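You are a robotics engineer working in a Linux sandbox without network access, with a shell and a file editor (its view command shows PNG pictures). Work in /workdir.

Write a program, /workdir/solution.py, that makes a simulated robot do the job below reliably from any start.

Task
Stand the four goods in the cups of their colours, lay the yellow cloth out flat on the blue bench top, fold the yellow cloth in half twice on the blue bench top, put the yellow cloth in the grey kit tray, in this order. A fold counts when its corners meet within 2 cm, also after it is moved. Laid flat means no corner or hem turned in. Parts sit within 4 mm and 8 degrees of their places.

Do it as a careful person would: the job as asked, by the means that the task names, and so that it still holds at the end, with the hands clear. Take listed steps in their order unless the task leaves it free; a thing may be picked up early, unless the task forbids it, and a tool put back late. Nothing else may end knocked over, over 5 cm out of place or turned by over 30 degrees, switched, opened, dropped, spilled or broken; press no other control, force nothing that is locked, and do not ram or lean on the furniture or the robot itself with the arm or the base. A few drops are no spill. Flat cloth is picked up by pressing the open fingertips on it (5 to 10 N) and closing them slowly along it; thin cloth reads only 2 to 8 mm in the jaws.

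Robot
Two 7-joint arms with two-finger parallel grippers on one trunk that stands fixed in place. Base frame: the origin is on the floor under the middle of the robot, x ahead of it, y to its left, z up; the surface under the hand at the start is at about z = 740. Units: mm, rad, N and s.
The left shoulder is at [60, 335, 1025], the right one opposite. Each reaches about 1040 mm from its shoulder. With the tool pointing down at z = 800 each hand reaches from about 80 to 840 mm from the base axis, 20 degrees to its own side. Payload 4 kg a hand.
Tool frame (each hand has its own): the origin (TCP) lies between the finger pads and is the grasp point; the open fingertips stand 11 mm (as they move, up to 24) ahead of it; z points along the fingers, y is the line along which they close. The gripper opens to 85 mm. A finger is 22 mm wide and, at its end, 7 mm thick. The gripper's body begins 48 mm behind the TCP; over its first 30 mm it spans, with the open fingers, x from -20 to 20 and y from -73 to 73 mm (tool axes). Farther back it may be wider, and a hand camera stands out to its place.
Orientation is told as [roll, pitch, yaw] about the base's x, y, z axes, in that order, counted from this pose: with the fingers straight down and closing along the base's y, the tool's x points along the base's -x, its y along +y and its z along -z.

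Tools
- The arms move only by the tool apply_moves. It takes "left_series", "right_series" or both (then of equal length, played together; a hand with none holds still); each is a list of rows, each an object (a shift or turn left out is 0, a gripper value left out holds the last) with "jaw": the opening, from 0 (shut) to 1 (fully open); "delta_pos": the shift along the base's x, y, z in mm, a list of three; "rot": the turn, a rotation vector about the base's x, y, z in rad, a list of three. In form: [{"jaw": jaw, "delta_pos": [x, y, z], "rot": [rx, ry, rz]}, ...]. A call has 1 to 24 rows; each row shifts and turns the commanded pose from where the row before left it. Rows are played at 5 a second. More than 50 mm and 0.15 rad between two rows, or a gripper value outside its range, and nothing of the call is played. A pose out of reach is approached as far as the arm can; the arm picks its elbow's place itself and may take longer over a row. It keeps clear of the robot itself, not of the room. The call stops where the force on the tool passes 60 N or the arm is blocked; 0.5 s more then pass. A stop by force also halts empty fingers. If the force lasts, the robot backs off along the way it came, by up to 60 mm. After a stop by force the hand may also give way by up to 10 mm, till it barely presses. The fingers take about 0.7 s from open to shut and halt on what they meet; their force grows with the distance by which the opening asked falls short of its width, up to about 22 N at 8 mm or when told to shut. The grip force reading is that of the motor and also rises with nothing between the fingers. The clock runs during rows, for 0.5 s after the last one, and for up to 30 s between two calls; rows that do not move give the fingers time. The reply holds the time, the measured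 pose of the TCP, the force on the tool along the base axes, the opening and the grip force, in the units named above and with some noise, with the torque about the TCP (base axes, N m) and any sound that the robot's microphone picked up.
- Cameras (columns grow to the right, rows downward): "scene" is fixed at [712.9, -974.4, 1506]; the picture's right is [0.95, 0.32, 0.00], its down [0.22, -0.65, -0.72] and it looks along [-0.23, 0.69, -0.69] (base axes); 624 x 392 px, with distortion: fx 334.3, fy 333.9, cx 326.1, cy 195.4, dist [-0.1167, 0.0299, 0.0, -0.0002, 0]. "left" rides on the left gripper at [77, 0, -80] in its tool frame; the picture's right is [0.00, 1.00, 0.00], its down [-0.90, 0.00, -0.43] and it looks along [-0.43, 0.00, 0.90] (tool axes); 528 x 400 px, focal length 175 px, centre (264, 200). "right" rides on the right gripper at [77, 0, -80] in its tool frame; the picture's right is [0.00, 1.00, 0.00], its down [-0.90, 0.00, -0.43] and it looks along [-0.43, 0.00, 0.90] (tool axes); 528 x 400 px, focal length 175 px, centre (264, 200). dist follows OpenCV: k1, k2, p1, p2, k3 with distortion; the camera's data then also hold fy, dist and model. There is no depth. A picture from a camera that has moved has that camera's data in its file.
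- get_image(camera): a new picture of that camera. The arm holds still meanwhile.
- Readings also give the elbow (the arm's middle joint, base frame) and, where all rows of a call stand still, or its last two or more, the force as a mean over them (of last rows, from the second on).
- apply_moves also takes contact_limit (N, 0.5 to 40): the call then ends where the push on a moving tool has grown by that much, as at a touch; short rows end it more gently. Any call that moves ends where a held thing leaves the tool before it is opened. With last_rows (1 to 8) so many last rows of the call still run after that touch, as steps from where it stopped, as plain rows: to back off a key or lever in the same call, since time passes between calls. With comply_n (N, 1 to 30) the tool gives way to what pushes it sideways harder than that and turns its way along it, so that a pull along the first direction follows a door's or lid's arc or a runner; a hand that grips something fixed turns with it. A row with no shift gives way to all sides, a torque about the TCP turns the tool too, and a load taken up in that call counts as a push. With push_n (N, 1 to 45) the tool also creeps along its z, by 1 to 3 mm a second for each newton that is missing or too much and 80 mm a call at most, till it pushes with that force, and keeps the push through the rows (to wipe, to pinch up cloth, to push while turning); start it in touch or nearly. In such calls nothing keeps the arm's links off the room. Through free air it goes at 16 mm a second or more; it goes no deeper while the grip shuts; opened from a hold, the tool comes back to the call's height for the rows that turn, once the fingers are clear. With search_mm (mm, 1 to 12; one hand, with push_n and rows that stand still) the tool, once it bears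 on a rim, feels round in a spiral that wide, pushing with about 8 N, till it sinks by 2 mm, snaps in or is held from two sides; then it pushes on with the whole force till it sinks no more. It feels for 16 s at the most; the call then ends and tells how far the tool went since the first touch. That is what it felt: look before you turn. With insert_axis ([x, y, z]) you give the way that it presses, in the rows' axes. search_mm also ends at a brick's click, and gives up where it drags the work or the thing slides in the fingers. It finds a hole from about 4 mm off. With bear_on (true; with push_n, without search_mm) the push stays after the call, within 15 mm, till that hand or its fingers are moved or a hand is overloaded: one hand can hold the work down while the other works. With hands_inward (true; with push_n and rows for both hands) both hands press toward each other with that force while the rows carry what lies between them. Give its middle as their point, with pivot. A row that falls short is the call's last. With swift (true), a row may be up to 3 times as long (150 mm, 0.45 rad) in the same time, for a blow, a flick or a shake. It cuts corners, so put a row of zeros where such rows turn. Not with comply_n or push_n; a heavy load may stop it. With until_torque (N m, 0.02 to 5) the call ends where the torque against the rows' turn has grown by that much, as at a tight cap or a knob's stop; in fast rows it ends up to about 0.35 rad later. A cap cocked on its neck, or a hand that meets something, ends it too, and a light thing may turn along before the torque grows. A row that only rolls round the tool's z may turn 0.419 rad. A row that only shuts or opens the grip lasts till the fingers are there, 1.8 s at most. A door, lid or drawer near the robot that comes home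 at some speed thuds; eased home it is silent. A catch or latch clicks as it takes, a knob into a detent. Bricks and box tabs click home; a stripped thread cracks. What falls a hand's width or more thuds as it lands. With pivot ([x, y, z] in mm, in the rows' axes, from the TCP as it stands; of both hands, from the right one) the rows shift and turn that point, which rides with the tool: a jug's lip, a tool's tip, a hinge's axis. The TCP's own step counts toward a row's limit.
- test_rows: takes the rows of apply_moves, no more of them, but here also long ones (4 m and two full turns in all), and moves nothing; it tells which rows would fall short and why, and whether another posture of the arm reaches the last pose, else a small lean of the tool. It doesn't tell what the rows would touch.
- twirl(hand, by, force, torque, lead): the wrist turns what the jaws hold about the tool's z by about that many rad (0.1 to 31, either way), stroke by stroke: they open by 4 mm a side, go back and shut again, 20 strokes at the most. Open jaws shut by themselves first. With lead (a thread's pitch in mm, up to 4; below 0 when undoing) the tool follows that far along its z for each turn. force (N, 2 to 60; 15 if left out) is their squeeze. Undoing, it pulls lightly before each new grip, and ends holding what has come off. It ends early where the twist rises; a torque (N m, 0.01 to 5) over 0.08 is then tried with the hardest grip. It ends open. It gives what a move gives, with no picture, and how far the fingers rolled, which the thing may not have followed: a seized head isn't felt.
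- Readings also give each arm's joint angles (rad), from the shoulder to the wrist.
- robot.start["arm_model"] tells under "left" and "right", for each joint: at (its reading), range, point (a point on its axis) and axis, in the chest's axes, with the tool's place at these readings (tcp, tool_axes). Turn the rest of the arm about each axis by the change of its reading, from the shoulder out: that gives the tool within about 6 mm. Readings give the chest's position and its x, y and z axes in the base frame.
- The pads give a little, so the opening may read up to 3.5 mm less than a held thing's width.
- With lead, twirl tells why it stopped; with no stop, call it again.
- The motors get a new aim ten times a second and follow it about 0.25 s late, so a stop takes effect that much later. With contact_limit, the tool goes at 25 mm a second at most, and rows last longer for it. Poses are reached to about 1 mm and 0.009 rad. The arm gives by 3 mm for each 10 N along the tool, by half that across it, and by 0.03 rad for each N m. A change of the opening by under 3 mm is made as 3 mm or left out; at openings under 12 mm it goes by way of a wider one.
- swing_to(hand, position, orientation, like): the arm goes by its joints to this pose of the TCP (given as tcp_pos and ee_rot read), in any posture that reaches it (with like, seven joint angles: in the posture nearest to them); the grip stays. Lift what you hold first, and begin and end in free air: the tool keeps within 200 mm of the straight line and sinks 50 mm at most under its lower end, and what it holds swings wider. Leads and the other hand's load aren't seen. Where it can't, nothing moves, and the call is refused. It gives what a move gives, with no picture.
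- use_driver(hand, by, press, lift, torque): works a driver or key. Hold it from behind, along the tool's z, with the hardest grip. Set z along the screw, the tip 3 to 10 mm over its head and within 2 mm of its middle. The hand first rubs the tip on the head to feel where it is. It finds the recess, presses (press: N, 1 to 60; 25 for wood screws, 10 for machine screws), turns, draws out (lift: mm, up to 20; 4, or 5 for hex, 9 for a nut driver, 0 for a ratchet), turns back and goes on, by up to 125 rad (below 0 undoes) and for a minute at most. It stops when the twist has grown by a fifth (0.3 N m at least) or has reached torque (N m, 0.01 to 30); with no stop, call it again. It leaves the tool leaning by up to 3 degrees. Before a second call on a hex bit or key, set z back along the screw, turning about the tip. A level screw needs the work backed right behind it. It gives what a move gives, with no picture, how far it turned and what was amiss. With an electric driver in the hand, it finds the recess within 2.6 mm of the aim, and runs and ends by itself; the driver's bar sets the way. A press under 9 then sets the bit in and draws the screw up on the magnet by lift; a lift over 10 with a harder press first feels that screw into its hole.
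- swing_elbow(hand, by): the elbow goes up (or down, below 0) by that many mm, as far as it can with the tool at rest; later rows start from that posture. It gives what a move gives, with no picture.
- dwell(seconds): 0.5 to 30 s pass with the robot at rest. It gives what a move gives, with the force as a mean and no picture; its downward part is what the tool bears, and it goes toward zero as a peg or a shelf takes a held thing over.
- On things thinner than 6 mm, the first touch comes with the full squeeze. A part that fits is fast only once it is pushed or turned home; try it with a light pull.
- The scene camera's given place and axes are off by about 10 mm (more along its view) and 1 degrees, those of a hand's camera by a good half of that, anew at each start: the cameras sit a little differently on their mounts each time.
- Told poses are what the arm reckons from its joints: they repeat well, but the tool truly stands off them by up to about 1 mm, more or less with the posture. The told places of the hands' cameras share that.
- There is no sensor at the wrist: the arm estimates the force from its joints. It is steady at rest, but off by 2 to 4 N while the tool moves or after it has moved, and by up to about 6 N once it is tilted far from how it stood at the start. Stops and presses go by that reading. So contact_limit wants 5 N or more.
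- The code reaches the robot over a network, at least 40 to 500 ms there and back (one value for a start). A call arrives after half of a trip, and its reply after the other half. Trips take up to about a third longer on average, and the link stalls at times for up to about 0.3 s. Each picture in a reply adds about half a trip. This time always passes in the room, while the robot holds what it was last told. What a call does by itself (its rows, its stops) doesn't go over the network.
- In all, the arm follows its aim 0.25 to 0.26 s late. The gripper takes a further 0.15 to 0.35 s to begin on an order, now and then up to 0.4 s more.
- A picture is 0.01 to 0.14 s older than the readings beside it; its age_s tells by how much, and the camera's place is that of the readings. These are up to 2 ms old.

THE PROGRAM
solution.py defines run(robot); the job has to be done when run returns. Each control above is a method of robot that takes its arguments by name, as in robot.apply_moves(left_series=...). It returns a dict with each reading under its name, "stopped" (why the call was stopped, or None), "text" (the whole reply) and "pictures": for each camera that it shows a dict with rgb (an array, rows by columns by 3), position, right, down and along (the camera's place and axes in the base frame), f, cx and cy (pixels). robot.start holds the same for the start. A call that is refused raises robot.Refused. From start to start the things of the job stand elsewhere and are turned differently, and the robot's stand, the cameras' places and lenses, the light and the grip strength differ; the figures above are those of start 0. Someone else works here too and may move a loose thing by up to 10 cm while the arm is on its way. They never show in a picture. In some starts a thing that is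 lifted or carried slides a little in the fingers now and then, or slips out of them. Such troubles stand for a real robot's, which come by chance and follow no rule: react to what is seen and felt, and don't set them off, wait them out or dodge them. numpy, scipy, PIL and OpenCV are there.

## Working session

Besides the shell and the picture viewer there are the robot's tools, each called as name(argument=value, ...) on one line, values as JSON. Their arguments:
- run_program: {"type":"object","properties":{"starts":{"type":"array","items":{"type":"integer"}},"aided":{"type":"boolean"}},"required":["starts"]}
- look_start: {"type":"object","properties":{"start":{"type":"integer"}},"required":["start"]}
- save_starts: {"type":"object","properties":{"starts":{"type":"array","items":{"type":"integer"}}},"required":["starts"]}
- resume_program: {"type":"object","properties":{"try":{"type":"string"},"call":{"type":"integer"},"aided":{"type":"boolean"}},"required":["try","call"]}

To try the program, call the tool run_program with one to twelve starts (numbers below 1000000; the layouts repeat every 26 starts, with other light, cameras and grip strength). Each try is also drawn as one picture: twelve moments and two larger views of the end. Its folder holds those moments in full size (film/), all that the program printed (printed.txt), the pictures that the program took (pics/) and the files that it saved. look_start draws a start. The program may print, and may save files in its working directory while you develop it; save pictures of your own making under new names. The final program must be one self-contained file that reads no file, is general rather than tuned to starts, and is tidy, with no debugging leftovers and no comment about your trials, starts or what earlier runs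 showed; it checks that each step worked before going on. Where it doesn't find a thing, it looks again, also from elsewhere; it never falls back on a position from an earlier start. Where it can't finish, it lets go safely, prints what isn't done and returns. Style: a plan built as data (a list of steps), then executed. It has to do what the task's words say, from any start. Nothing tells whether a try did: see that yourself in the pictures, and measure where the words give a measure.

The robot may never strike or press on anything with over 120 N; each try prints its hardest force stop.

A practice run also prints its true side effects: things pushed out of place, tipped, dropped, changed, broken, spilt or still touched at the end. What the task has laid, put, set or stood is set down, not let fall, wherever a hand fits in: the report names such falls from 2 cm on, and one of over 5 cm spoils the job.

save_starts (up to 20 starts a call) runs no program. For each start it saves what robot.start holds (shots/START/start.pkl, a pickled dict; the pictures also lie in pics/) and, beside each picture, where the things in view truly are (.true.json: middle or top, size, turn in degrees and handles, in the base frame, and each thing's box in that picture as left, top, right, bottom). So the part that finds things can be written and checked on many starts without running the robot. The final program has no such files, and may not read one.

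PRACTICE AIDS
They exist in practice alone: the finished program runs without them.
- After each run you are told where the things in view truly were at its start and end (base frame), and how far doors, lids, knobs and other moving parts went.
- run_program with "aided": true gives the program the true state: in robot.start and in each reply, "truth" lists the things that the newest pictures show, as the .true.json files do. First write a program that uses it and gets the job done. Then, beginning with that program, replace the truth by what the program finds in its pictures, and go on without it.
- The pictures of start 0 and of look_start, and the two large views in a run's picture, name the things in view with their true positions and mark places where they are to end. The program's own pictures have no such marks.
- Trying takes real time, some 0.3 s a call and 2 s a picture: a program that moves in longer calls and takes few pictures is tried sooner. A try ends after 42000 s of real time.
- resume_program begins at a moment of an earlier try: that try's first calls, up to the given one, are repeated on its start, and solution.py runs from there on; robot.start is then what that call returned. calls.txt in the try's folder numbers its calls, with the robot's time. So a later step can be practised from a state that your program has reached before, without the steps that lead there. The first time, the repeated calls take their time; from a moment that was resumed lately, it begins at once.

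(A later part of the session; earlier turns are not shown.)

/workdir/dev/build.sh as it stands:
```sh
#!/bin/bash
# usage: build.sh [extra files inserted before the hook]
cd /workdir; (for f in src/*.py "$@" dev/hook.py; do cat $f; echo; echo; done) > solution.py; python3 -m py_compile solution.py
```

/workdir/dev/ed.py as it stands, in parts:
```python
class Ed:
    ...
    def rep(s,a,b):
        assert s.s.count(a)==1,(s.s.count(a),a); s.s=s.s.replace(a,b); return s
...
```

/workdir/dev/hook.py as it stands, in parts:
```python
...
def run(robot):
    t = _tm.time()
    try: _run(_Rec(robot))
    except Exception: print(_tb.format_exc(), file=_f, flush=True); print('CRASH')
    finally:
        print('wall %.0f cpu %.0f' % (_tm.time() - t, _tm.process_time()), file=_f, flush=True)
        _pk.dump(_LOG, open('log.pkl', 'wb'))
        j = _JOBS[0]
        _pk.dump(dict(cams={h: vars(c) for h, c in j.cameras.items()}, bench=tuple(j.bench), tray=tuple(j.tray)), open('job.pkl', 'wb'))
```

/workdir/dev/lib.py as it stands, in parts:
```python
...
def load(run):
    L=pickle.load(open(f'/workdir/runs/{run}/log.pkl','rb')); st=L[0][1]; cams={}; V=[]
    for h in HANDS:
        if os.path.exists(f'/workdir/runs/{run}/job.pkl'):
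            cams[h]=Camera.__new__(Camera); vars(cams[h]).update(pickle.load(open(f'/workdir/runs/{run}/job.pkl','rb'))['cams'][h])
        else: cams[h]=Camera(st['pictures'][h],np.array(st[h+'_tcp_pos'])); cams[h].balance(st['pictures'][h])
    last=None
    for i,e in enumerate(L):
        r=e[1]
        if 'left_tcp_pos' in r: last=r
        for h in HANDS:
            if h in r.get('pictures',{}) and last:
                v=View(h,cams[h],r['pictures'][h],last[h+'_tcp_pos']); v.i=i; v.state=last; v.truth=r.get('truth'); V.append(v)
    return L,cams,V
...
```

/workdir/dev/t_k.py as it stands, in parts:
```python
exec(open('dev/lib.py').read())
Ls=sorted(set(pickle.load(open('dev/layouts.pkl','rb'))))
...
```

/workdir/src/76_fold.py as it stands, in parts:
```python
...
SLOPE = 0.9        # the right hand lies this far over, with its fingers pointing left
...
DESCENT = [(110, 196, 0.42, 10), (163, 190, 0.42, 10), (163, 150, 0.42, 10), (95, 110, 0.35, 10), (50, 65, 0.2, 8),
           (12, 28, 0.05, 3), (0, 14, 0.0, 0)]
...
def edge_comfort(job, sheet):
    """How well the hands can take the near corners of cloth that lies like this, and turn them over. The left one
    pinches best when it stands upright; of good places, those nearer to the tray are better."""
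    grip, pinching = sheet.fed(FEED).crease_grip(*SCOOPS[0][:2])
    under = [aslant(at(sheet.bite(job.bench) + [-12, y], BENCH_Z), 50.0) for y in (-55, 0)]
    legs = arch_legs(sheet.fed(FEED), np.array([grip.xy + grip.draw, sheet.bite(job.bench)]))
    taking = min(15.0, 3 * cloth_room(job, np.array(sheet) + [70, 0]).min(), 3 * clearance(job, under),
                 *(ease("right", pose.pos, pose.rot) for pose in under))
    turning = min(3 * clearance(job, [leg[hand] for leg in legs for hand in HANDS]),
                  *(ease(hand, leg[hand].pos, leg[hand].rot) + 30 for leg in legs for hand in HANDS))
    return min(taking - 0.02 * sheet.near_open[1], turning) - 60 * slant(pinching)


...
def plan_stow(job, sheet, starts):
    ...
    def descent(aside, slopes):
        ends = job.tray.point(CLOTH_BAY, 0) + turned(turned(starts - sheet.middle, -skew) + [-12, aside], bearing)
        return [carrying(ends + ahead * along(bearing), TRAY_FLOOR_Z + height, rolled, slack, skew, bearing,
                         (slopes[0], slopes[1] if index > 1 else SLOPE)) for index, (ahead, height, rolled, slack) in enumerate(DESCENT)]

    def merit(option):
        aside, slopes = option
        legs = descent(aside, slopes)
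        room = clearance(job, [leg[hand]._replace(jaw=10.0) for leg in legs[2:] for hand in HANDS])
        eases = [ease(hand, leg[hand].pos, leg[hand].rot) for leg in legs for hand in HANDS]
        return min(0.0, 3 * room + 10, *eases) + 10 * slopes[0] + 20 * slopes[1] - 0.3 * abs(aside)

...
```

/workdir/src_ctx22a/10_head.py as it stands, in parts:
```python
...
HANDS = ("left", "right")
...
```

```bash
cd /workdir && python3 - <<'EOF'
import sys; sys.path.insert(0,'dev')
from ed import Ed
with Ed('src/76_fold.py') as e:
    e.rep('''(slopes[0], slopes[1] if index > 1 else SLOPE)) for index, (ahead, height, rolled, slack) in enumerate(DESCENT)]''','''(slopes[0], np.interp(height, (28, 190), (slopes[1], SLOPE)))) for ahead, height, rolled, slack in DESCENT]''')
    e.rep('for leg in legs[2:] for hand in HANDS])','for leg in legs for hand in HANDS])')
with Ed('dev/hook.py') as e:
    e.rep("        _pk.dump(_LOG, open('log.pkl', 'wb'))\n","""        for _, r, _k in _LOG:
            for p in (r.get('pictures') or {}).values():
                if 'rgb' in p: p['jpg'] = cv2.imencode('.jpg', p.pop('rgb')[..., ::-1], [cv2.IMWRITE_JPEG_QUALITY, 96, cv2.IMWRITE_JPEG_SAMPLING_FACTOR, cv2.IMWRITE_JPEG_SAMPLING_FACTOR_444])[1].tobytes()
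        _pk.dump(_LOG, open('log.pkl', 'wb'))
""")
with Ed('dev/lib.py') as e:
    e.rep("st=L[0][1]; cams={}; V=[]\n","""st=L[0][1]; cams={}; V=[]
    for e in L:
        for p in (e[1].get('pictures') or {}).values():
            if 'jpg' in p: p['rgb']=cv2.imdecode(np.frombuffer(p.pop('jpg'),np.uint8),1)[...,::-1].copy()
""")
EOF
python3 -c "
import cv2,numpy as np
im=cv2.imread('start0/pics/000_left.png'); print(cv2.__version__, len(cv2.imencode('.jpg',im[...,::-1],[cv2.IMWRITE_JPEG_QUALITY, 96, cv2.IMWRITE_JPEG_SAMPLING_FACTOR, cv2.IMWRITE_JPEG_SAMPLING_FACTOR_444])[1]))"
dev/build.sh exp/dbg.py && python3 dev/mock2.py 2>&1 | cut -c1-330; cat src/74_spread.py
```

```text
4.12.0 95834
216 544  pinched {'lj4': 13}  y0 237 lean 0.24  down {'rj5': 9}   pinched {'lj4': 14}  y0 187 lean 0.24 [0 (0.55, 0.1) 7]
216 544  pinched {'lj4': 13}  y0 207 lean 0.24  pinched {'lq2': 15, 'lj4': 12}  y0 187 lean 0.24 [0 (0.3, 0.55) 14]
266 494 y0 177 lean 0.16  under {'rj4': 13}  y0 137 lean 0.16 [0 (0.55, 0.55) 16]
266 544 y0 177 lean 0.16 y0 177 lean 0.16 [0 (0.55, 0.55) 16]
316 494 y0 127 lean 0.08 y0 127 lean 0.08 [0 (0.55, 0.55) 16]
316 544 y0 127 lean 0.08 y0 127 lean 0.08 [0 (0.55, 0.55) 16]
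316 644 y0 147 lean 0.08 y0 127 lean 0.08 [0 (0.55, 0.55) 16]
366 494 y0 7 lean 0.00 y0 7 lean 0.00 [0 (0.55, 0.55) 16]
366 544 y0 47 lean 0.00 y0 7 lean 0.00 [0 (0.55, 0.55) 16]
366 594 y0 97 lean 0.00 y0 37 lean 0.00 [0 (0.55, 0.55) 16]
416 494 y0 7 lean 0.00 y0 7 lean 0.00 [12 (0.55, 0.55) -5]  over {'rj6': 9} 
416 544 y0 47 lean 0.00 y0 7 lean 0.00 [0 (0.55, 0.55) 16]
416 644 y0 147 lean 0.00 y0 87 lean 0.00 [0 (0.55, 0.55) 16]
# ---------------------------------------------------------------- spreading the cloth

# One lift and lay: by a "tip" alone, by the two ends of the "length", or by the corners of an "edge";
# a "turn" is a lift by two opposite sides after which the cloth is laid the other side up.
Lift = namedtuple("Lift", "kind hold lay")


def tip_grip(outline, index, opening=48.0):
    """A grip that closes across a tip of the outline."""
    tip = outline.points[index]
    flanks = outline.points[(index + np.r_[-22:-8, 9:23]) % len(outline.points)]
    inward = unit(flanks.mean(0) - tip)
    return Grip(tip + 26 * inward, heading(inward), opening)


def flank_grip(outline, index, partner, opening):
    """A grip on the edge beside a tip, on the side that lies farther from the line to the partner tip."""
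    points = outline.points
    flanks = [points[(index + way * np.array([26, 36, 46])) % len(points)][::way] for way in (1, -1)]
    axis = unit(points[partner] - points[index])
    before, place, after = max(flanks, key=lambda flank: abs(cross(axis, flank[1] - points[index])))
    inward = across(unit(after - before))
    return Grip(place + 12 * inward, heading(inward), opening)


def corner_grip(outline, index, partner, opening):
    """A grip at a corner that closes along the edge toward the partner corner, with the inner finger at rest."""
    if outline.angles(50.0)[index] < 1.2:
        return tip_grip(outline, index)
    corner = outline.points[index]
    edge = unit(outline.points[partner] - corner)
    inward = across(edge) * np.sign(cross(edge, outline.middle - corner))
    xy = corner + edge * (opening / 2 + 5) + 11 * inward
    for _ in range(20):
        inner, outer = (outline.depth(xy + side * opening / 2 * edge) for side in (1, -1))
        if inner < 8:
            xy = xy + 1.5 * inward
        elif outer < 4:
            xy = xy + 1.5 * edge
    return Grip(xy, heading(inward), opening, opening / 2 * edge)


def edge_pairs(outline, last):
    """Pairs of corners, as (cost, first, second), ordered by how much they look like the ends of one of the
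    cloth's own edges. What trailed in the last lay hung lowest, so it is a true corner."""
    points, angles = outline.points, outline.angles(30.0)
    ahead = points @ last.lay.direction if last else np.zeros(len(points))
    ahead = (ahead - ahead.min()) / (200 if outline.spread > 0.92 else 15)
    pairs = []
    for first, second in itertools.permutations(outline.corners, 2):
        chord = points[second] - points[first]
        offsets = cross(outline.between(first, second) - points[first], unit(chord))
        if 210 < norm(chord) < 345 and offsets.max() < 70:
            cost = max(CLOTH - 5 - norm(chord), 3 * (norm(chord) - CLOTH - 8), 0) / 25
            cost += offsets.max() / 12 - offsets.min() / 25 + ahead[[first, second]].min()
            bluntness = np.maximum(np.abs(angles[[first, second]] - np.pi / 2) - 0.2, 0).sum()
            pairs.append((cost + bluntness * (2 if outline.spread > 0.6 else 1), first, second))
    return sorted(pairs)


def has_side_hem(outline, line):
    """Whether nearly flat cloth is narrower along a line than across it. Such a hem stays turned in while the cloth
    hangs from that line, so the cloth is laid askew, for the hands to reach one of its long edges next."""
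    sides = np.roll(outline.sides, -outline.side_toward(across(line)))
    return outline.spread > 0.88 and sides[::2].max() < sides[1::2].min() - 15


def lift_by_two(job, kind, grips):
    """The lift by two grips, laid sideways on, or None if the arms cannot make it."""
    def lays_for(hold):
        body = cross(along(hold.heading), job.cloth.middle - hold.middle)
        signs = [np.sign(body) * (1 if kind == "turn" else -1)] if abs(body) > 40 else [1, -1]
        length = 230.0 if kind == "turn" else 295 * min(1.0, 295 / hold.span)
        width, angles, drags = max(hold.span, CLOTH), [0, 0.3, -0.3], []
        if kind == "edge" and has_side_hem(job.cloth, along(hold.heading)):
            angles = [0.75, -0.75, 0.5, -0.5]
        elif kind == "edge" and job.cloth.spread > 0.8 and -1 in signs:
            drags = plan_drags(job, width, 305.0, (60, 35))
        return drags + plan_landings(job, np.pi / 2 + np.array(angles), hold.span, width, length, [460, 400, 340], signs)

    hold, lay, comfort = best_hold(job, grips, lays_for)
    debug("comfort", comfort)
    return Lift(kind, hold, lay) if comfort > 0 and hold.span > 165 else None


def side_grips(outline, k, share, inset, opening):
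    """Grips that close along side k, at a share of its length, and along the opposite side, straight across."""
    return [Grip(point + inset * inward, heading(inward), opening)
            for point, inward in (outline.side_point(k, share), outline.side_point((k + 2) % 4, 1 - share))]


def lift_to_turn(job, way, opening):
    """The lift that turns the cloth over. It leaves a wide flap with the corner that lies in this direction on top."""
    k = job.cloth.corner_toward(way)
    options = sorted([(k, 0.22), ((k - 1) % 4, 0.78)], key=lambda side: abs(job.cloth.side_point(*side)[1][0]))
    return next(filter(None, (lift_by_two(job, "turn", side_grips(job.cloth, *side, 12.0, opening)) for side in options)), None)


def lift_by_edge(job, last, limit, opening):
    outline = job.cloth
    for cost, first, second in edge_pairs(outline, last)[:4]:
        debug("pair", cost, outline.points[first].round(), outline.points[second].round())
        grips = [corner_grip(outline, first, second, opening), corner_grip(outline, second, first, opening)]
        lift = cost < limit and lift_by_two(job, "edge", grips)
        if lift:
            lift.hold.slack = np.clip(CLOTH - 8 - norm(outline.points[first] - outline.points[second]), 0, 14)
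            return lift
    return None


def lift_by_length(job, last, opening):
    """One grip is taken beside the blunter end, so that the two free corners do not come to lie on each other."""
    outline, points = job.cloth, job.cloth.points
    distances = np.linalg.norm(points[:, None] - points, axis=2)
    ends = np.unravel_index(distances.argmax(), distances.shape)
    if distances.max() < 290:
        return None
    if last.kind == "tip":
        sharp, blunt = sorted(ends, key=lambda end: -points[end] @ last.lay.direction)
    else:
        sharp, blunt = sorted(ends, key=lambda end: outline.angles(60.0)[end])
    second = flank_grip(outline, blunt, sharp, opening) if distances.max() > 350 else tip_grip(outline, blunt)
    return lift_by_two(job, "length", [tip_grip(outline, sharp), second])


def lift_by_tip(job, last, opening, skip):
    """The lift by the tip that trailed last, else by another one, else by a place within the outline,
    leaving out so many that have failed."""
    outline = job.cloth
    merits = np.linalg.norm(outline.points - outline.middle, axis=1) - 12 * outline.angles(24.0)
    if last:
        merits -= outline.points @ last.lay.direction
    tips = sorted({*outline.corners, merits.argmax()}, key=lambda index: -merits[index])
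    grips = [tip_grip(outline, index, opening) for index in tips[:4]]
    grips += [Grip((point + outline.middle) / 2, yaw, opening)
              for point in [outline.middle, *outline.points[tips[:4]]] for yaw in job.tray.yaw + np.array([0, np.pi / 2])]
    lays = plan_landings(job, [0.0, -0.5], 0.0, 220, 410.0, [490, 450, 410], [1])
    holds = (best_hold(job, [grip], lambda _: lays) for grip in grips if outline.depth(grip.xy) > 0)
    lifts = list(itertools.islice((Lift("tip", hold, lay) for hold, lay, comfort in holds if comfort > -5), skip + 1))
    if not lifts:
        raise Trouble("the cloth lies out of reach")
    return lifts[skip % len(lifts)]


def next_lift(job, history, misses, blunt):
    """Choose how to lift the cloth next. Hung from one tip, it shows a true corner; hung by its length, a second
    one next to it; hung by these two, it opens. A narrow grip takes the top layer alone but may miss."""
    spread, last, kinds = job.cloth.spread, (history or [None])[-1], [lift.kind for lift in history]
    opening = (44.0 if spread > 0.85 else 40.0 if spread > 0.56 else 36.0) + 5 * min(misses, 4)
    lift = blunt and lift_to_turn(job, blunt[0], opening)
    patience = 9 if spread > 0.8 else 6
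    if spread > 0.56 and kinds[-patience:] != ["edge"] * patience or kinds[-1:] == ["length"]:
        lift = lift or lift_by_edge(job, last, 9.0, opening)
    elif kinds[-1:] != ["edge"]:
        lift = lift_by_edge(job, last, 1.2, opening)
    # Where the first rounds have not opened the cloth, it is hung from two tips in turn.
    second_tip = kinds.count("tip") > 2 and kinds[-1] == "tip" != kinds[-2]
    if not lift and kinds[-1:] != ["length"] and "tip" in kinds[-3:] and not second_tip:
        lift = lift_by_length(job, last, opening)
    return lift or lift_by_tip(job, last, (40.0 if kinds.count("tip") > 1 else 48.0) + 6 * min(misses, 5), misses // 2)


def spread_cloth(job):
    """Lift and lay the cloth, each time by better corners, and smooth it until it lies flat and ready to fold."""
    history, misses = [], 0
    for _ in range(40):
        try:
            look_at_cloth(job)
            last = history[-1] if history else None
            turns, blunt = [lift.kind for lift in history].count("turn"), None
            if not last or last.kind != "turn":
                blunt = smooth_cloth(job, last.lay.direction if last else along(0.0), UPRIGHT + 4 * (turns > 3))
            if blunt == [] and plan_first_fold(job):
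                return
            lift = next_lift(job, history, misses, blunt)
            debug_hold(lift.hold, lift.lay, lift.kind)
            if not pinch(job, lift.hold):
                misses += 1
                continue
            hang_and_lay(job, lift.hold, lift.lay)
            open_hands(job, {hand: SIDE[hand] * norm(grip.draw) * along(lift.lay.heading)
                             for hand, grip in lift.hold.grips.items()}, 56.0)
            history, misses = history + [lift], 0
            job.cloth_place = lift.lay.end - (205 if lift.kind == "tip" else 140) * lift.lay.direction
        except Trouble as trouble:
            note(f"The cloth needs another try: {trouble}.")
            free_hands(job)
            history, misses = [], misses + 1
            if misses > 7:
                break
    raise Trouble("the cloth does not lie flat")
```

```bash
cd /workdir && cat src/73_smooth.py; python3 dev/t_f1.py 097 | cut -c1-200 | head -30
```

```text
# ---------------------------------------------------------------- smoothing the cloth with the fingertips

# By how much a corner falls short of a right angle's tip, at most, if it lies flat, and if only its tip stands up.
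SHARP, UPRIGHT = 5.0, 8.5


def stroke_poses(hand, way, yaw):
    """Poses of one orientation with the shut fingertips just above the places along a way."""
    rot = max((reaching(hand, at(xy, BENCH_Z), yaw) for xy in way), key=slant).rot
    return [Pose(at(xy, BENCH_Z + 5) - rot[:, 2] * fingertip(0.0), rot, 0.0) for xy in way]


def stroke_options(job, hand, way):
    """The hand's poses along a way at its three best yaws, as (comfort, poses)."""
    options = []
    for twist in np.arange(8) * np.pi / 4:
        poses = stroke_poses(hand, way, heading(way[-1] - way[0]) + twist)
        comfort = min(30.0, 3 * clearance(job, poses), *(ease(hand, pose.pos, pose.rot) for pose in poses))
        options.append((comfort - 6 * abs(np.cos(twist)) - 25 * slant(poses[0]) - 100 * (comfort < 0), poses))
    return sorted(options, key=lambda option: -option[0])[:3]


def plan_strokes(job, ways):
    """Share two ways out to the hands and turn each hand as suits it best. Returns the comfort and the poses."""
    options = []
    for order in itertools.permutations(ways):
        choices = [stroke_options(job, hand, way) for hand, way in zip(HANDS, order)]
        for (first, left), (second, right) in itertools.product(*choices):
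            pairs = [dict(zip(HANDS, poses)) for poses in zip(left, right)]
            gap = min(map(arm_gap, pairs + [hovering(pairs[0]), hovering(pairs[-1])]))
            options.append((first + second + min(gap, 20) - 100 * (gap < 0), {"left": left, "right": right}))
    return max(options, key=lambda option: option[0])


def start_stroke(job, way, push):
    """Touch the cloth at the start of a way with the shut fingertips of the hand that suits it best. Returns that hand
    and its poses along the way at the height of the touch."""
    comfort, hand, poses = max(((comfort - 20 * arm_cost, hand, poses) for arm_cost, hand in enumerate(HANDS)
                                for comfort, poses in stroke_options(job, hand, way)), key=lambda option: option[0])
    if comfort < -50:
        return None, []
    debug_stroke({hand: poses}, push)
    approach(job, {hand: poses[0]})
    job.go({hand: Pose(), "rows": 3}, push_n=push)
    return hand, [pose._replace(pos=pose.pos + job.arms.pos(hand) - poses[0].pos) for pose in poses]


def end_stroke(job, poses):
    job.go({**{hand: Pose(job.arms.pos(hand) + 40 * UP) for hand in poses}, "step": 20}, hovering(poses))
    look_at_cloth(job)


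def tug(job, k):
    """Press a fingertip on the very tip of the cloth's corner k and draw it outward, which opens a pleat behind it."""
    outline = job.cloth
    outward = unit(outline.frame[k] - outline.middle)
    tip = outline.points[np.argmax(outline.points @ outward)]
    hand, poses = start_stroke(job, [tip - 2 * outward, outline.frame[k] + 14 * outward], 4.0)
    if hand:
        job.go({hand: poses[1], "step": 8}, push_n=4.0)
        end_stroke(job, {hand: poses[1]})


def brush(job, k):
    """Sweep a fingertip outward just above the cloth's corner k, which turns a flap on top of it out,
    and press that flat."""
    corner, gap = job.cloth.frame[k], job.cloth.corner_gaps[k]
    hand, poses = start_stroke(job, [corner + depth * unit(job.cloth.middle - corner) for depth in (2 * gap + 28, 12, 2)], 3.0)
    if hand:
        start, end, tip = (Pose(pose.pos + 3 * UP) for pose in poses)
        job.go({hand: start}, {hand: end, "step": 8})
        job.go({hand: tip, "rows": 4}, push_n=5.0)
        end_stroke(job, {hand: poses[2]})


def corner_spot(outline, k, depth):
    """The place nearest to the frame's corner k that lies this deep inside the outline."""
    corner = outline.frame[k % 4]
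    grid = corner + np.stack(np.meshgrid(*[np.arange(-120.0, 121, 3)] * 2), -1).reshape(-1, 2)
    for xy in grid[np.argsort(np.linalg.norm(grid - corner, axis=1))]:
        if outline.depth(xy) >= depth:
            return xy
    return outline.middle


def plan_tow(job, outline, k):
    """Poses for both hands that draw the cloth away by the corners of side k, or None if there is no room for it."""
    first, second = (corner_spot(outline, k + j, 15.0) for j in (0, 1))
    edge = unit(second - first)
    outward = -across(edge)
    wider = np.clip((CLOTH - 35 - norm(second - first)) / 2, 0, 10) * edge
    for distance in (90.0, 65.0, 40.0):
        if cloth_room(job, outline.frame[[k, (k + 1) % 4]] + distance * outward).min() > -12:
            comfort, poses = plan_strokes(job, [[xy, xy + distance / 2 * outward + side * wider, xy + distance * outward + side * wider]
                                               for xy, side in ((first, -1), (second, 1))])
            if comfort > -50:
                return poses
    return None


def tow(job, k):
    """Press the shut fingertips on the corners of side k and draw the cloth along, which straightens all that trails."""
    arms, poses = job.arms, plan_tow(job, job.cloth, k)
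    if not poses:
        return
    debug_stroke(poses)
    approach(job, {hand: path[0] for hand, path in poses.items()})
    job.go({**{hand: Pose() for hand in HANDS}, "rows": 3}, push_n=4.5)
    shifts = {hand: arms.pos(hand) - path[0].pos for hand, path in poses.items()}
    job.go(*({**{hand: Pose(path[k].pos + shifts[hand]) for hand, path in poses.items()}, "step": 12} for k in (1, 2)), push_n=4.5)
    job.cloth_place = job.cloth.middle + (poses["left"][-1].pos - poses["left"][0].pos)[:2]
    end_stroke(job, {hand: path[-1] for hand, path in poses.items()})


def is_square(outline):
    """Whether the outline is the cloth's whole square, with no hem turned in."""
    debug("square?", outline.spread, outline.sides, outline.corner_gaps, outline.raggedness)
    return outline.spread > 0.97 and outline.sides.min() > CLOTH - 11 and outline.raggedness < 5 + 0.7 * outline.corner_gaps.max()


def shortfall(job, k):
    """By how much the cloth's corner k is blunt; unless it plainly is, look at it closely."""
    if job.cloth.corner_gaps[k] > 14:
        return job.cloth.corner_gaps[k]
    xy = np.minimum(job.cloth.frame[k], [job.bench.far - 100, job.bench.left - 170])
    job.shift(with_parked({"left": overhead(xy, 240)}))
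    gap = bluntness(job.look("left"), job.cloth, k)
    debug_corner(job, k, gap)
    return gap


def open_corner(job, way):
    """Work on the corner that lies in a direction until it is sharp. Returns by how much it stays blunt."""
    for remedy in (tug, brush, tug, None):
        k = job.cloth.corner_toward(way)
        gap = shortfall(job, k)
        if not remedy or not SHARP < gap < 36:
            return gap
        remedy(job, k)


def smooth_cloth(job, direction, tolerance):
    """Tow the cloth against the direction of its lay, to the sides and forward while that may help, and open its
    corners. Returns the directions of the corners that stay turned in, or None if it needs another lay anyway."""
    for _ in range(2):
        for way, least in zip((-direction, across(direction), -across(direction), direction), (0.72, 0.85, 0.88, 0.9)):
            if is_square(job.cloth) or job.cloth.spread < least:
                break
            k = job.cloth.side_toward(way)
            if job.cloth.corner_gaps[[k, (k + 1) % 4]].max() < 26:
                tow(job, k)
        if job.cloth.spread < 0.91 or job.cloth.corner_gaps.max() > 36:
            return None
        blunt = [way for way in job.cloth.frame - job.cloth.middle if open_corner(job, way) > tolerance]
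        if blunt or is_square(job.cloth):
            return blunt
    return None
097 130 324 [309, 312, 311, 317] shear   1 z [4, 3, 4, 2] L ( -6   4   7) R ( -9 -11   4) len 317 314 2.8, 2.8 drag
097 131 205 [309, 310, 313, 316] shear  -2 z [1, 1, 6, 9] L ( -2  -2   4) R (  0  -1   8) len 315 317 3.1, 3.7 drag
097 131 590 [314, 311, 311, 309] shear   1 z [10, 7, 1, 1] L (  2  -2  14) R (  6   0   3) len 310 314 2.8, 3.1 drag
097 132 416 [310, 305, 299, 312] shear   4 z [1, 1, 15, 5] L (-12   6  -6) R (  6  -5  18) len 297 315 4.8, 2.8 drag
097 133 250 [316, 314, 314, 296] shear  -5 z [1, 13, 1, 1] L ( -5   1   2) R ( -3 -21   0) len 314 316 1.4, 3.2 drag
097 134 448 [313, 312, 308, 313] shear  -2 z [3, 8, 1, 2] L ( -4  -5  14) R ( -2 -18   2) len 311 313 2.8, 2.4 drag
097 135 393 [310, 316, 315, 314] shear  -1 z [1, 2, 7, 2] L (  1   6   1) R (  5   5  11) len 314 318 4.3, 4.8 drag
097 135 574 [312, 313, 302, 307] shear  13 z [1, 1, -9, 1] L (  3   5   1) R ( 12   3  -4) len 309 318 4.1, 2.4 drag
097 136 208 [309, 317, 306, 310] shear -11 z [1, 1, 1, 2] L ( -9  -1   0) R ( -2   2   2) len 308 315 3.0, 3.0 drag
097 136 497 [315, 317, 312, 303] shear  -1 z [1, 1, 1, 1] L (  9 -26   0) R (  3 -19  -3) len 317 311 3.0, 3.4 drag
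097 138 204 [308, 307, 317, 315] shear  -0 z [1, 1, 1, 1] L ( 15 -20  -5) R (  6   8  -5) len 317 308 3.2, 2.9 drag
097 139 231 [311, 314, 313, 312] shear  -1 z [9, 1, 8, 1] L ( -3   3  11) R (  0   4   8) len 312 315 4.4, 2.4 drag
097 139 457 [300, 309, 304, 315] shear -15 z [7, 6, 2, 1] L (-13   4  11) R ( -7  15  -1) len 308 314 2.4, 2.4 drag
097 141 252 [309, 314, 308, 314] shear   0 z [1, 1, 7, 1] L ( -2   0   2) R ( -1   3   2) len 313 314 2.7, 3.1 drag
097 142 276 [311, 316, 303, 315] shear  10 z [8, 1, 8, 2] L (  1   3   7) R (  3  -2   9) len 313 315 4.0, 2.6 drag
097 142 641 [311, 308, 307, 311] shear   6 z [9, 13, 1, 1] L ( -1   1  12) R (  2  -5  -1) len 309 312 2.3, 3.6 drag
```

```bash
cd /workdir && sed -i 's/^_LIMIT = .*/_LIMIT = 900/' exp/dbg.py && dev/build.sh exp/dbg.py && cp -r src src_ctx23a
```

```text
(no output)
```

run_program(starts=[131,133,136,138,139,141,142,118,123,124,126,140], aided=true)

```text
start 131: the program ran to its end; ended at 736 s after 427 calls; force stops 0; side effects: none; picture: runs/098_start131/film.png
truly, at the start (base frame, mm): teal spray bottle middle [861.0, -117.0, 794.0], turned 150.0 degrees; orange keyboard brush middle [639.0, -76.0, 779.0], turned 112.0 degrees; red air blower middle [539.0, -30.0, 796.0], turned -55.0 degrees; purple swab tube middle [643.0, -129.0, 786.0], turned 140.0 degrees; yellow cloth middle [659.0, 121.0, 765.0], its own corners [[613.0, 96.0, 741.0], [697.0, 53.0, 741.0], [611.0, 76.0, 775.0], [702.0, 255.0, 743.0]], 23% lying open; blue bench top top [705.0, -5.0, 740.0], turned -90.0 degrees; grey kit tray top [579.0, -295.0, 744.0], turned -90.0 degrees; grey kit tray middle [615.0, -295.0, 755.0], turned -90.0 degrees
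truly, at the end (base frame, mm): teal spray bottle middle [722.0, -218.0, 798.0], turned 20.0 degrees; orange keyboard brush middle [723.0, -268.0, 783.0], turned 118.0 degrees; red air blower middle [722.0, -322.0, 800.0], turned -129.0 degrees; purple swab tube middle [723.0, -378.0, 790.0], turned 115.0 degrees; yellow cloth middle [553.0, -297.0, 752.0], its own corners [[500.0, -369.0, 745.0], [497.0, -368.0, 745.0], [494.0, -374.0, 748.0], [495.0, -369.0, 750.0]], 24% lying open; blue bench top top [705.0, -5.0, 740.0], turned -90.0 degrees; grey kit tray top [580.0, -296.0, 744.0], turned -90.0 degrees; grey kit tray middle [616.0, -296.0, 755.0], turned -90.0 degrees; red scrap tray middle [685.0, -770.0, 754.0], turned -90.0 degrees

start 133: the program ran to its end; ended at 901 s after 399 calls; force stops 0; side effects: none; picture: runs/098_start133/film.png
truly, at the start (base frame, mm): teal spray bottle middle [714.0, -79.0, 794.0], turned 163.0 degrees; orange keyboard brush middle [592.0, -41.0, 779.0], turned 65.0 degrees; red air blower middle [823.0, -162.0, 796.0], turned 114.0 degrees; purple swab tube middle [428.0, -155.0, 786.0], turned -10.0 degrees; yellow cloth middle [603.0, 101.0, 760.0], its own corners [[558.0, 76.0, 741.0], [634.0, 20.0, 741.0], [564.0, 50.0, 765.0], [645.0, 255.0, 742.0]], 24% lying open; blue bench top top [655.0, -55.0, 740.0], turned -90.0 degrees; grey kit tray top [529.0, -345.0, 744.0], turned -90.0 degrees; grey kit tray middle [565.0, -345.0, 755.0], turned -90.0 degrees
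truly, at the end (base frame, mm): teal spray bottle middle [671.0, -267.0, 798.0], turned -13.0 degrees; orange keyboard brush middle [671.0, -317.0, 783.0], turned 38.0 degrees; red air blower middle [672.0, -370.0, 800.0], turned -51.0 degrees; purple swab tube middle [672.0, -427.0, 790.0], turned -45.0 degrees; yellow cloth middle [474.0, 2.0, 743.0], its own corners [[399.0, 163.0, 748.0], [407.0, 160.0, 741.0], [400.0, -157.0, 744.0], [399.0, -152.0, 744.0]], 50% lying open; blue bench top top [655.0, -55.0, 740.0], turned -90.0 degrees; grey kit tray top [529.0, -345.0, 744.0], turned -90.0 degrees; grey kit tray middle [565.0, -345.0, 755.0], turned -90.0 degrees
CRASH

start 136: the program ran to its end; ended at 649 s after 348 calls; force stops 0; side effects: none; picture: runs/098_start136/film.png
truly, at the start (base frame, mm): teal spray bottle middle [492.0, -139.0, 794.0], turned -84.0 degrees; orange keyboard brush middle [713.0, -96.0, 779.0], turned 71.0 degrees; red air blower middle [514.0, -10.0, 796.0], turned 30.0 degrees; purple swab tube middle [562.0, -79.0, 786.0], turned -69.0 degrees; yellow cloth middle [478.0, 134.0, 766.0], its own corners [[439.0, 101.0, 741.0], [524.0, 48.0, 743.0], [441.0, 47.0, 766.0], [475.0, 258.0, 741.0]], 19% lying open; blue bench top top [555.0, -5.0, 740.0], turned -90.0 degrees; grey kit tray top [429.0, -295.0, 744.0], turned -90.0 degrees; grey kit tray middle [465.0, -295.0, 755.0], turned -90.0 degrees
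truly, at the end (base frame, mm): teal spray bottle middle [572.0, -216.0, 798.0], turned -95.0 degrees; orange keyboard brush middle [572.0, -266.0, 783.0], turned 59.0 degrees; red air blower middle [573.0, -320.0, 800.0], turned -3.0 degrees; purple swab tube middle [572.0, -376.0, 790.0], turned -135.0 degrees; yellow cloth middle [410.0, -304.0, 749.0], its own corners [[339.0, -386.0, 745.0], [354.0, -384.0, 746.0], [358.0, -386.0, 747.0], [347.0, -334.0, 760.0]], 27% lying open; grey kit tray top [429.0, -295.0, 744.0], turned -90.0 degrees; grey kit tray middle [465.0, -295.0, 755.0], turned -90.0 degrees; red scrap tray middle [535.0, -770.0, 754.0], turned -90.0 degrees

start 138: the program ran to its end; ended at 621 s after 356 calls; force stops 0; side effects: none; picture: runs/098_start138/film.png
truly, at the start (base frame, mm): teal spray bottle middle [716.0, -56.0, 794.0], turned 64.0 degrees; orange keyboard brush middle [436.0, -91.0, 779.0], turned 45.0 degrees; red air blower middle [586.0, -94.0, 796.0], turned 13.0 degrees; purple swab tube middle [507.0, -74.0, 786.0], turned -93.0 degrees; yellow cloth middle [658.0, 193.0, 761.0], its own corners [[617.0, 186.0, 741.0], [704.0, 122.0, 741.0], [680.0, 87.0, 785.0], [694.0, 327.0, 742.0]], 22% lying open; blue bench top top [655.0, -5.0, 740.0], turned -90.0 degrees; grey kit tray top [529.0, -295.0, 744.0], turned -90.0 degrees; grey kit tray middle [565.0, -295.0, 755.0], turned -90.0 degrees
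truly, at the end (base frame, mm): teal spray bottle middle [672.0, -218.0, 798.0], turned -110.0 degrees; orange keyboard brush middle [673.0, -269.0, 783.0], turned -1.0 degrees; red air blower middle [673.0, -321.0, 800.0], turned 1.0 degrees; purple swab tube middle [673.0, -377.0, 790.0], turned -128.0 degrees; yellow cloth middle [508.0, -316.0, 755.0], its own corners [[451.0, -396.0, 745.0], [449.0, -394.0, 745.0], [449.0, -393.0, 749.0], [443.0, -376.0, 750.0]], 23% lying open; blue bench top top [655.0, -5.0, 740.0], turned -90.0 degrees; grey kit tray top [530.0, -296.0, 744.0], turned -90.0 degrees; grey kit tray middle [566.0, -296.0, 755.0], turned -90.0 degrees; red scrap tray middle [635.0, -770.0, 754.0], turned -90.0 degrees

start 139: the program ran to its end; ended at 900 s after 442 calls; force stops 0; side effects: none; picture: runs/098_start139/film.png
truly, at the start (base frame, mm): teal spray bottle middle [551.0, -169.0, 794.0], turned -104.0 degrees; orange keyboard brush middle [537.0, -71.0, 779.0], turned 157.0 degrees; red air blower middle [753.0, -196.0, 796.0], turned 167.0 degrees; purple swab tube middle [441.0, -121.0, 786.0], turned 91.0 degrees; yellow cloth middle [497.0, 89.0, 765.0], its own corners [[461.0, 82.0, 741.0], [534.0, 7.0, 741.0], [455.0, 29.0, 787.0], [540.0, 208.0, 750.0]], 19% lying open; blue bench top top [555.0, -55.0, 740.0], turned -90.0 degrees; grey kit tray top [429.0, -345.0, 744.0], turned -90.0 degrees; grey kit tray middle [465.0, -345.0, 755.0], turned -90.0 degrees
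truly, at the end (base frame, mm): teal spray bottle middle [572.0, -265.0, 798.0], turned -115.0 degrees; orange keyboard brush middle [572.0, -317.0, 783.0], turned 130.0 degrees; red air blower middle [570.0, -371.0, 800.0], turned -83.0 degrees; purple swab tube middle [570.0, -426.0, 790.0], turned 52.0 degrees; yellow cloth middle [403.0, -357.0, 750.0], its own corners [[329.0, -423.0, 748.0], [345.0, -431.0, 745.0], [349.0, -431.0, 746.0], [353.0, -426.0, 750.0]], 24% lying open; blue bench top top [555.0, -55.0, 740.0], turned -90.0 degrees; grey kit tray top [429.0, -345.0, 744.0], turned -90.0 degrees; grey kit tray middle [465.0, -345.0, 755.0], turned -90.0 degrees
CRASH

start 141: the program ran to its end; ended at 614 s after 366 calls; force stops 0; side effects: none; picture: runs/098_start141/film.png
truly, at the start (base frame, mm): teal spray bottle middle [747.0, -89.0, 794.0], turned -22.0 degrees; orange keyboard brush middle [711.0, 30.0, 779.0], turned -175.0 degrees; red air blower middle [868.0, -184.0, 796.0], turned -43.0 degrees; purple swab tube middle [563.0, 39.0, 786.0], turned -96.0 degrees; yellow cloth middle [687.0, 147.0, 763.0], its own corners [[636.0, 131.0, 741.0], [686.0, 51.0, 741.0], [615.0, 101.0, 763.0], [767.0, 224.0, 741.0]], 18% lying open; blue bench top top [705.0, -5.0, 740.0], turned -90.0 degrees; grey kit tray top [579.0, -295.0, 744.0], turned -90.0 degrees; grey kit tray middle [615.0, -295.0, 755.0], turned -90.0 degrees
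truly, at the end (base frame, mm): teal spray bottle middle [722.0, -216.0, 798.0], turned 179.0 degrees; orange keyboard brush middle [722.0, -265.0, 783.0], turned 148.0 degrees; red air blower middle [721.0, -318.0, 800.0], turned -102.0 degrees; purple swab tube middle [721.0, -376.0, 790.0], turned -135.0 degrees; yellow cloth middle [561.0, -290.0, 748.0], its own corners [[492.0, -361.0, 746.0], [487.0, -365.0, 750.0], [485.0, -367.0, 752.0], [504.0, -346.0, 745.0]], 26% lying open; blue bench top top [705.0, -5.0, 740.0], turned -90.0 degrees; grey kit tray top [579.0, -295.0, 744.0], turned -90.0 degrees; grey kit tray middle [615.0, -295.0, 755.0], turned -90.0 degrees; red scrap tray middle [685.0, -770.0, 754.0], turned -90.0 degrees

start 142: the program ran to its end; ended at 668 s after 384 calls; force stops 0; side effects: none; picture: runs/098_start142/film.png
truly, at the start (base frame, mm): teal spray bottle middle [655.0, 109.0, 794.0], turned -40.0 degrees; orange keyboard brush middle [593.0, -32.0, 779.0], turned 96.0 degrees; red air blower middle [764.0, -57.0, 796.0], turned 41.0 degrees; purple swab tube middle [395.0, -7.0, 786.0], turned 70.0 degrees; yellow cloth middle [595.0, 271.0, 760.0], its own corners [[552.0, 288.0, 741.0], [593.0, 195.0, 741.0], [553.0, 233.0, 779.0], [686.0, 379.0, 744.0]], 22% lying open; blue bench top top [605.0, 95.0, 740.0], turned -90.0 degrees; grey kit tray top [479.0, -195.0, 744.0], turned -90.0 degrees; grey kit tray middle [515.0, -195.0, 755.0], turned -90.0 degrees
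truly, at the end (base frame, mm): teal spray bottle middle [620.0, -116.0, 798.0], turned 147.0 degrees; orange keyboard brush middle [622.0, -166.0, 783.0], turned 75.0 degrees; red air blower middle [621.0, -219.0, 800.0], turned -130.0 degrees; purple swab tube middle [621.0, -276.0, 790.0], turned 47.0 degrees; yellow cloth middle [457.0, -197.0, 748.0], its own corners [[389.0, -268.0, 749.0], [389.0, -280.0, 757.0], [386.0, -271.0, 767.0], [388.0, -267.0, 748.0]], 26% lying open; grey kit tray top [479.0, -195.0, 744.0], turned -90.0 degrees; red scrap tray middle [585.0, -670.0, 754.0], turned -90.0 degrees; grey kit tray middle [515.0, -195.0, 755.0], turned -90.0 degrees

start 118: the program ran to its end; ended at 901 s after 366 calls; force stops 0; side effects: none; picture: runs/098_start118/film.png
truly, at the start (base frame, mm): teal spray bottle middle [811.0, -53.0, 794.0], turned 133.0 degrees; orange keyboard brush middle [524.0, -102.0, 779.0], turned 43.0 degrees; red air blower middle [426.0, 30.0, 796.0], turned -60.0 degrees; purple swab tube middle [660.0, -46.0, 786.0], turned 167.0 degrees; yellow cloth middle [527.0, 192.0, 759.0], its own corners [[497.0, 177.0, 741.0], [581.0, 122.0, 741.0], [487.0, 145.0, 772.0], [559.0, 321.0, 744.0]], 22% lying open; blue bench top top [655.0, -5.0, 740.0], turned -90.0 degrees; grey kit tray top [529.0, -295.0, 744.0], turned -90.0 degrees; grey kit tray middle [565.0, -295.0, 755.0], turned -90.0 degrees
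truly, at the end (base frame, mm): teal spray bottle middle [672.0, -216.0, 798.0], turned -14.0 degrees; orange keyboard brush middle [671.0, -266.0, 783.0], turned 24.0 degrees; red air blower middle [671.0, -319.0, 800.0], turned -93.0 degrees; purple swab tube middle [671.0, -376.0, 790.0], turned 137.0 degrees; yellow cloth middle [549.0, 128.0, 742.0], its own corners [[668.0, -60.0, 741.0], [367.0, 10.0, 741.0], [429.0, 317.0, 742.0], [733.0, 241.0, 745.0]], 97% lying open; blue bench top top [655.0, -5.0, 740.0], turned -90.0 degrees; grey kit tray top [529.0, -295.0, 744.0], turned -90.0 degrees; grey kit tray middle [565.0, -295.0, 755.0], turned -90.0 degrees; red scrap tray middle [635.0, -770.0, 754.0], turned -90.0 degrees
CRASH

start 123: the program ran to its end; ended at 586 s after 324 calls; force stops 0; side effects: none; picture: runs/098_start123/film.png
truly, at the start (base frame, mm): teal spray bottle middle [709.0, -114.0, 794.0], turned 84.0 degrees; orange keyboard brush middle [563.0, -12.0, 779.0], turned -163.0 degrees; red air blower middle [535.0, -173.0, 796.0], turned -98.0 degrees; purple swab tube middle [653.0, -39.0, 786.0], turned 87.0 degrees; yellow cloth middle [686.0, 120.0, 763.0], its own corners [[638.0, 102.0, 741.0], [715.0, 33.0, 741.0], [650.0, 37.0, 754.0], [720.0, 251.0, 741.0]], 22% lying open; blue bench top top [705.0, -55.0, 740.0], turned -90.0 degrees; grey kit tray top [579.0, -345.0, 744.0], turned -90.0 degrees; grey kit tray middle [615.0, -345.0, 755.0], turned -90.0 degrees
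truly, at the end (base frame, mm): teal spray bottle middle [722.0, -266.0, 798.0], turned 71.0 degrees; orange keyboard brush middle [722.0, -317.0, 783.0], turned 166.0 degrees; red air blower middle [723.0, -369.0, 800.0], turned -120.0 degrees; purple swab tube middle [721.0, -427.0, 790.0], turned 52.0 degrees; yellow cloth middle [554.0, -360.0, 754.0], its own corners [[491.0, -430.0, 746.0], [492.0, -425.0, 745.0], [485.0, -430.0, 749.0], [490.0, -427.0, 748.0]], 23% lying open; blue bench top top [705.0, -55.0, 740.0], turned -90.0 degrees; grey kit tray top [579.0, -345.0, 744.0], turned -90.0 degrees; grey kit tray middle [615.0, -345.0, 755.0], turned -90.0 degrees

start 124: the program ran to its end; ended at 718 s after 352 calls; force stops 0; side effects: none; picture: runs/098_start124/film.png
truly, at the start (base frame, mm): teal spray bottle middle [552.0, -98.0, 794.0], turned 58.0 degrees; orange keyboard brush middle [649.0, -198.0, 779.0], turned 40.0 degrees; red air blower middle [716.0, -110.0, 796.0], turned -22.0 degrees; purple swab tube middle [446.0, -132.0, 786.0], turned 47.0 degrees; yellow cloth middle [496.0, 139.0, 764.0], its own corners [[451.0, 137.0, 741.0], [500.0, 55.0, 741.0], [439.0, 90.0, 762.0], [564.0, 252.0, 742.0]], 21% lying open; blue bench top top [605.0, -55.0, 740.0], turned -90.0 degrees; grey kit tray top [479.0, -345.0, 744.0], turned -90.0 degrees; grey kit tray middle [515.0, -345.0, 755.0], turned -90.0 degrees
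truly, at the end (base frame, mm): teal spray bottle middle [622.0, -266.0, 798.0], turned 39.0 degrees; orange keyboard brush middle [622.0, -317.0, 783.0], turned 28.0 degrees; red air blower middle [621.0, -370.0, 800.0], turned 178.0 degrees; purple swab tube middle [621.0, -427.0, 790.0], turned 11.0 degrees; yellow cloth middle [462.0, -351.0, 749.0], its own corners [[394.0, -422.0, 747.0], [391.0, -435.0, 750.0], [387.0, -432.0, 751.0], [392.0, -420.0, 746.0]], 26% lying open; blue bench top top [605.0, -55.0, 740.0], turned -90.0 degrees; grey kit tray top [479.0, -345.0, 744.0], turned -90.0 degrees; grey kit tray middle [515.0, -345.0, 755.0], turned -90.0 degrees; red scrap tray middle [585.0, -820.0, 754.0], turned -90.0 degrees

start 126: the program ran to its end; ended at 901 s after 409 calls; force stops 0; side effects: none; picture: runs/098_start126/film.png
truly, at the start (base frame, mm): teal spray bottle middle [812.0, -75.0, 794.0], turned -102.0 degrees; orange keyboard brush middle [613.0, 81.0, 779.0], turned 65.0 degrees; red air blower middle [604.0, -71.0, 796.0], turned 44.0 degrees; purple swab tube middle [517.0, 5.0, 786.0], turned -179.0 degrees; yellow cloth middle [572.0, 257.0, 760.0], its own corners [[529.0, 252.0, 741.0], [616.0, 208.0, 741.0], [641.0, 169.0, 781.0], [604.0, 389.0, 743.0]], 26% lying open; blue bench top top [655.0, 45.0, 740.0], turned -90.0 degrees; grey kit tray top [529.0, -245.0, 744.0], turned -90.0 degrees; grey kit tray middle [565.0, -245.0, 755.0], turned -90.0 degrees
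truly, at the end (base frame, mm): teal spray bottle middle [672.0, -167.0, 798.0], turned -81.0 degrees; orange keyboard brush middle [671.0, -219.0, 783.0], turned 39.0 degrees; red air blower middle [673.0, -271.0, 800.0], turned -102.0 degrees; purple swab tube middle [673.0, -327.0, 790.0], turned 133.0 degrees; yellow cloth middle [583.0, 80.0, 743.0], its own corners [[737.0, -70.0, 742.0], [730.0, 226.0, 745.0], [425.0, 234.0, 754.0], [443.0, -65.0, 741.0]], 92% lying open; blue bench top top [655.0, 45.0, 740.0], turned -90.0 degrees; grey kit tray top [530.0, -248.0, 744.0], turned -89.0 degrees; grey kit tray middle [566.0, -248.0, 755.0], turned -89.0 degrees
CRASH

start 140: the program ran to its end; ended at 905 s after 424 calls; force stops 0; side effects: none; picture: runs/098_start140/film.png
truly, at the start (base frame, mm): teal spray bottle middle [559.0, -45.0, 794.0], turned -119.0 degrees; orange keyboard brush middle [581.0, -260.0, 779.0], turned -64.0 degrees; red air blower middle [701.0, -128.0, 796.0], turned -79.0 degrees; purple swab tube middle [526.0, -177.0, 786.0], turned 121.0 degrees; yellow cloth middle [436.0, 216.0, 761.0], its own corners [[386.0, 187.0, 741.0], [467.0, 135.0, 741.0], [378.0, 168.0, 741.0], [481.0, 339.0, 741.0]], 22% lying open; blue bench top top [505.0, -5.0, 740.0], turned -90.0 degrees; grey kit tray top [362.0, -72.0, 744.0], turned -174.0 degrees; grey kit tray middle [366.0, -108.0, 755.0], turned -174.0 degrees
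truly, at the end (base frame, mm): teal spray bottle middle [456.0, -206.0, 798.0], turned -86.0 degrees; orange keyboard brush middle [407.0, -211.0, 783.0], turned -53.0 degrees; red air blower middle [352.0, -217.0, 800.0], turned -5.0 degrees; purple swab tube middle [297.0, -222.0, 790.0], turned 127.0 degrees; yellow cloth middle [449.0, 223.0, 742.0], its own corners [[593.0, 390.0, 743.0], [306.0, 361.0, 741.0], [303.0, 85.0, 741.0], [600.0, 84.0, 748.0]], 96% lying open; blue bench top top [505.0, -5.0, 740.0], turned -90.0 degrees; grey kit tray top [362.0, -72.0, 744.0], turned -174.0 degrees; grey kit tray middle [366.0, -108.0, 755.0], turned -174.0 degrees
CRASH
```

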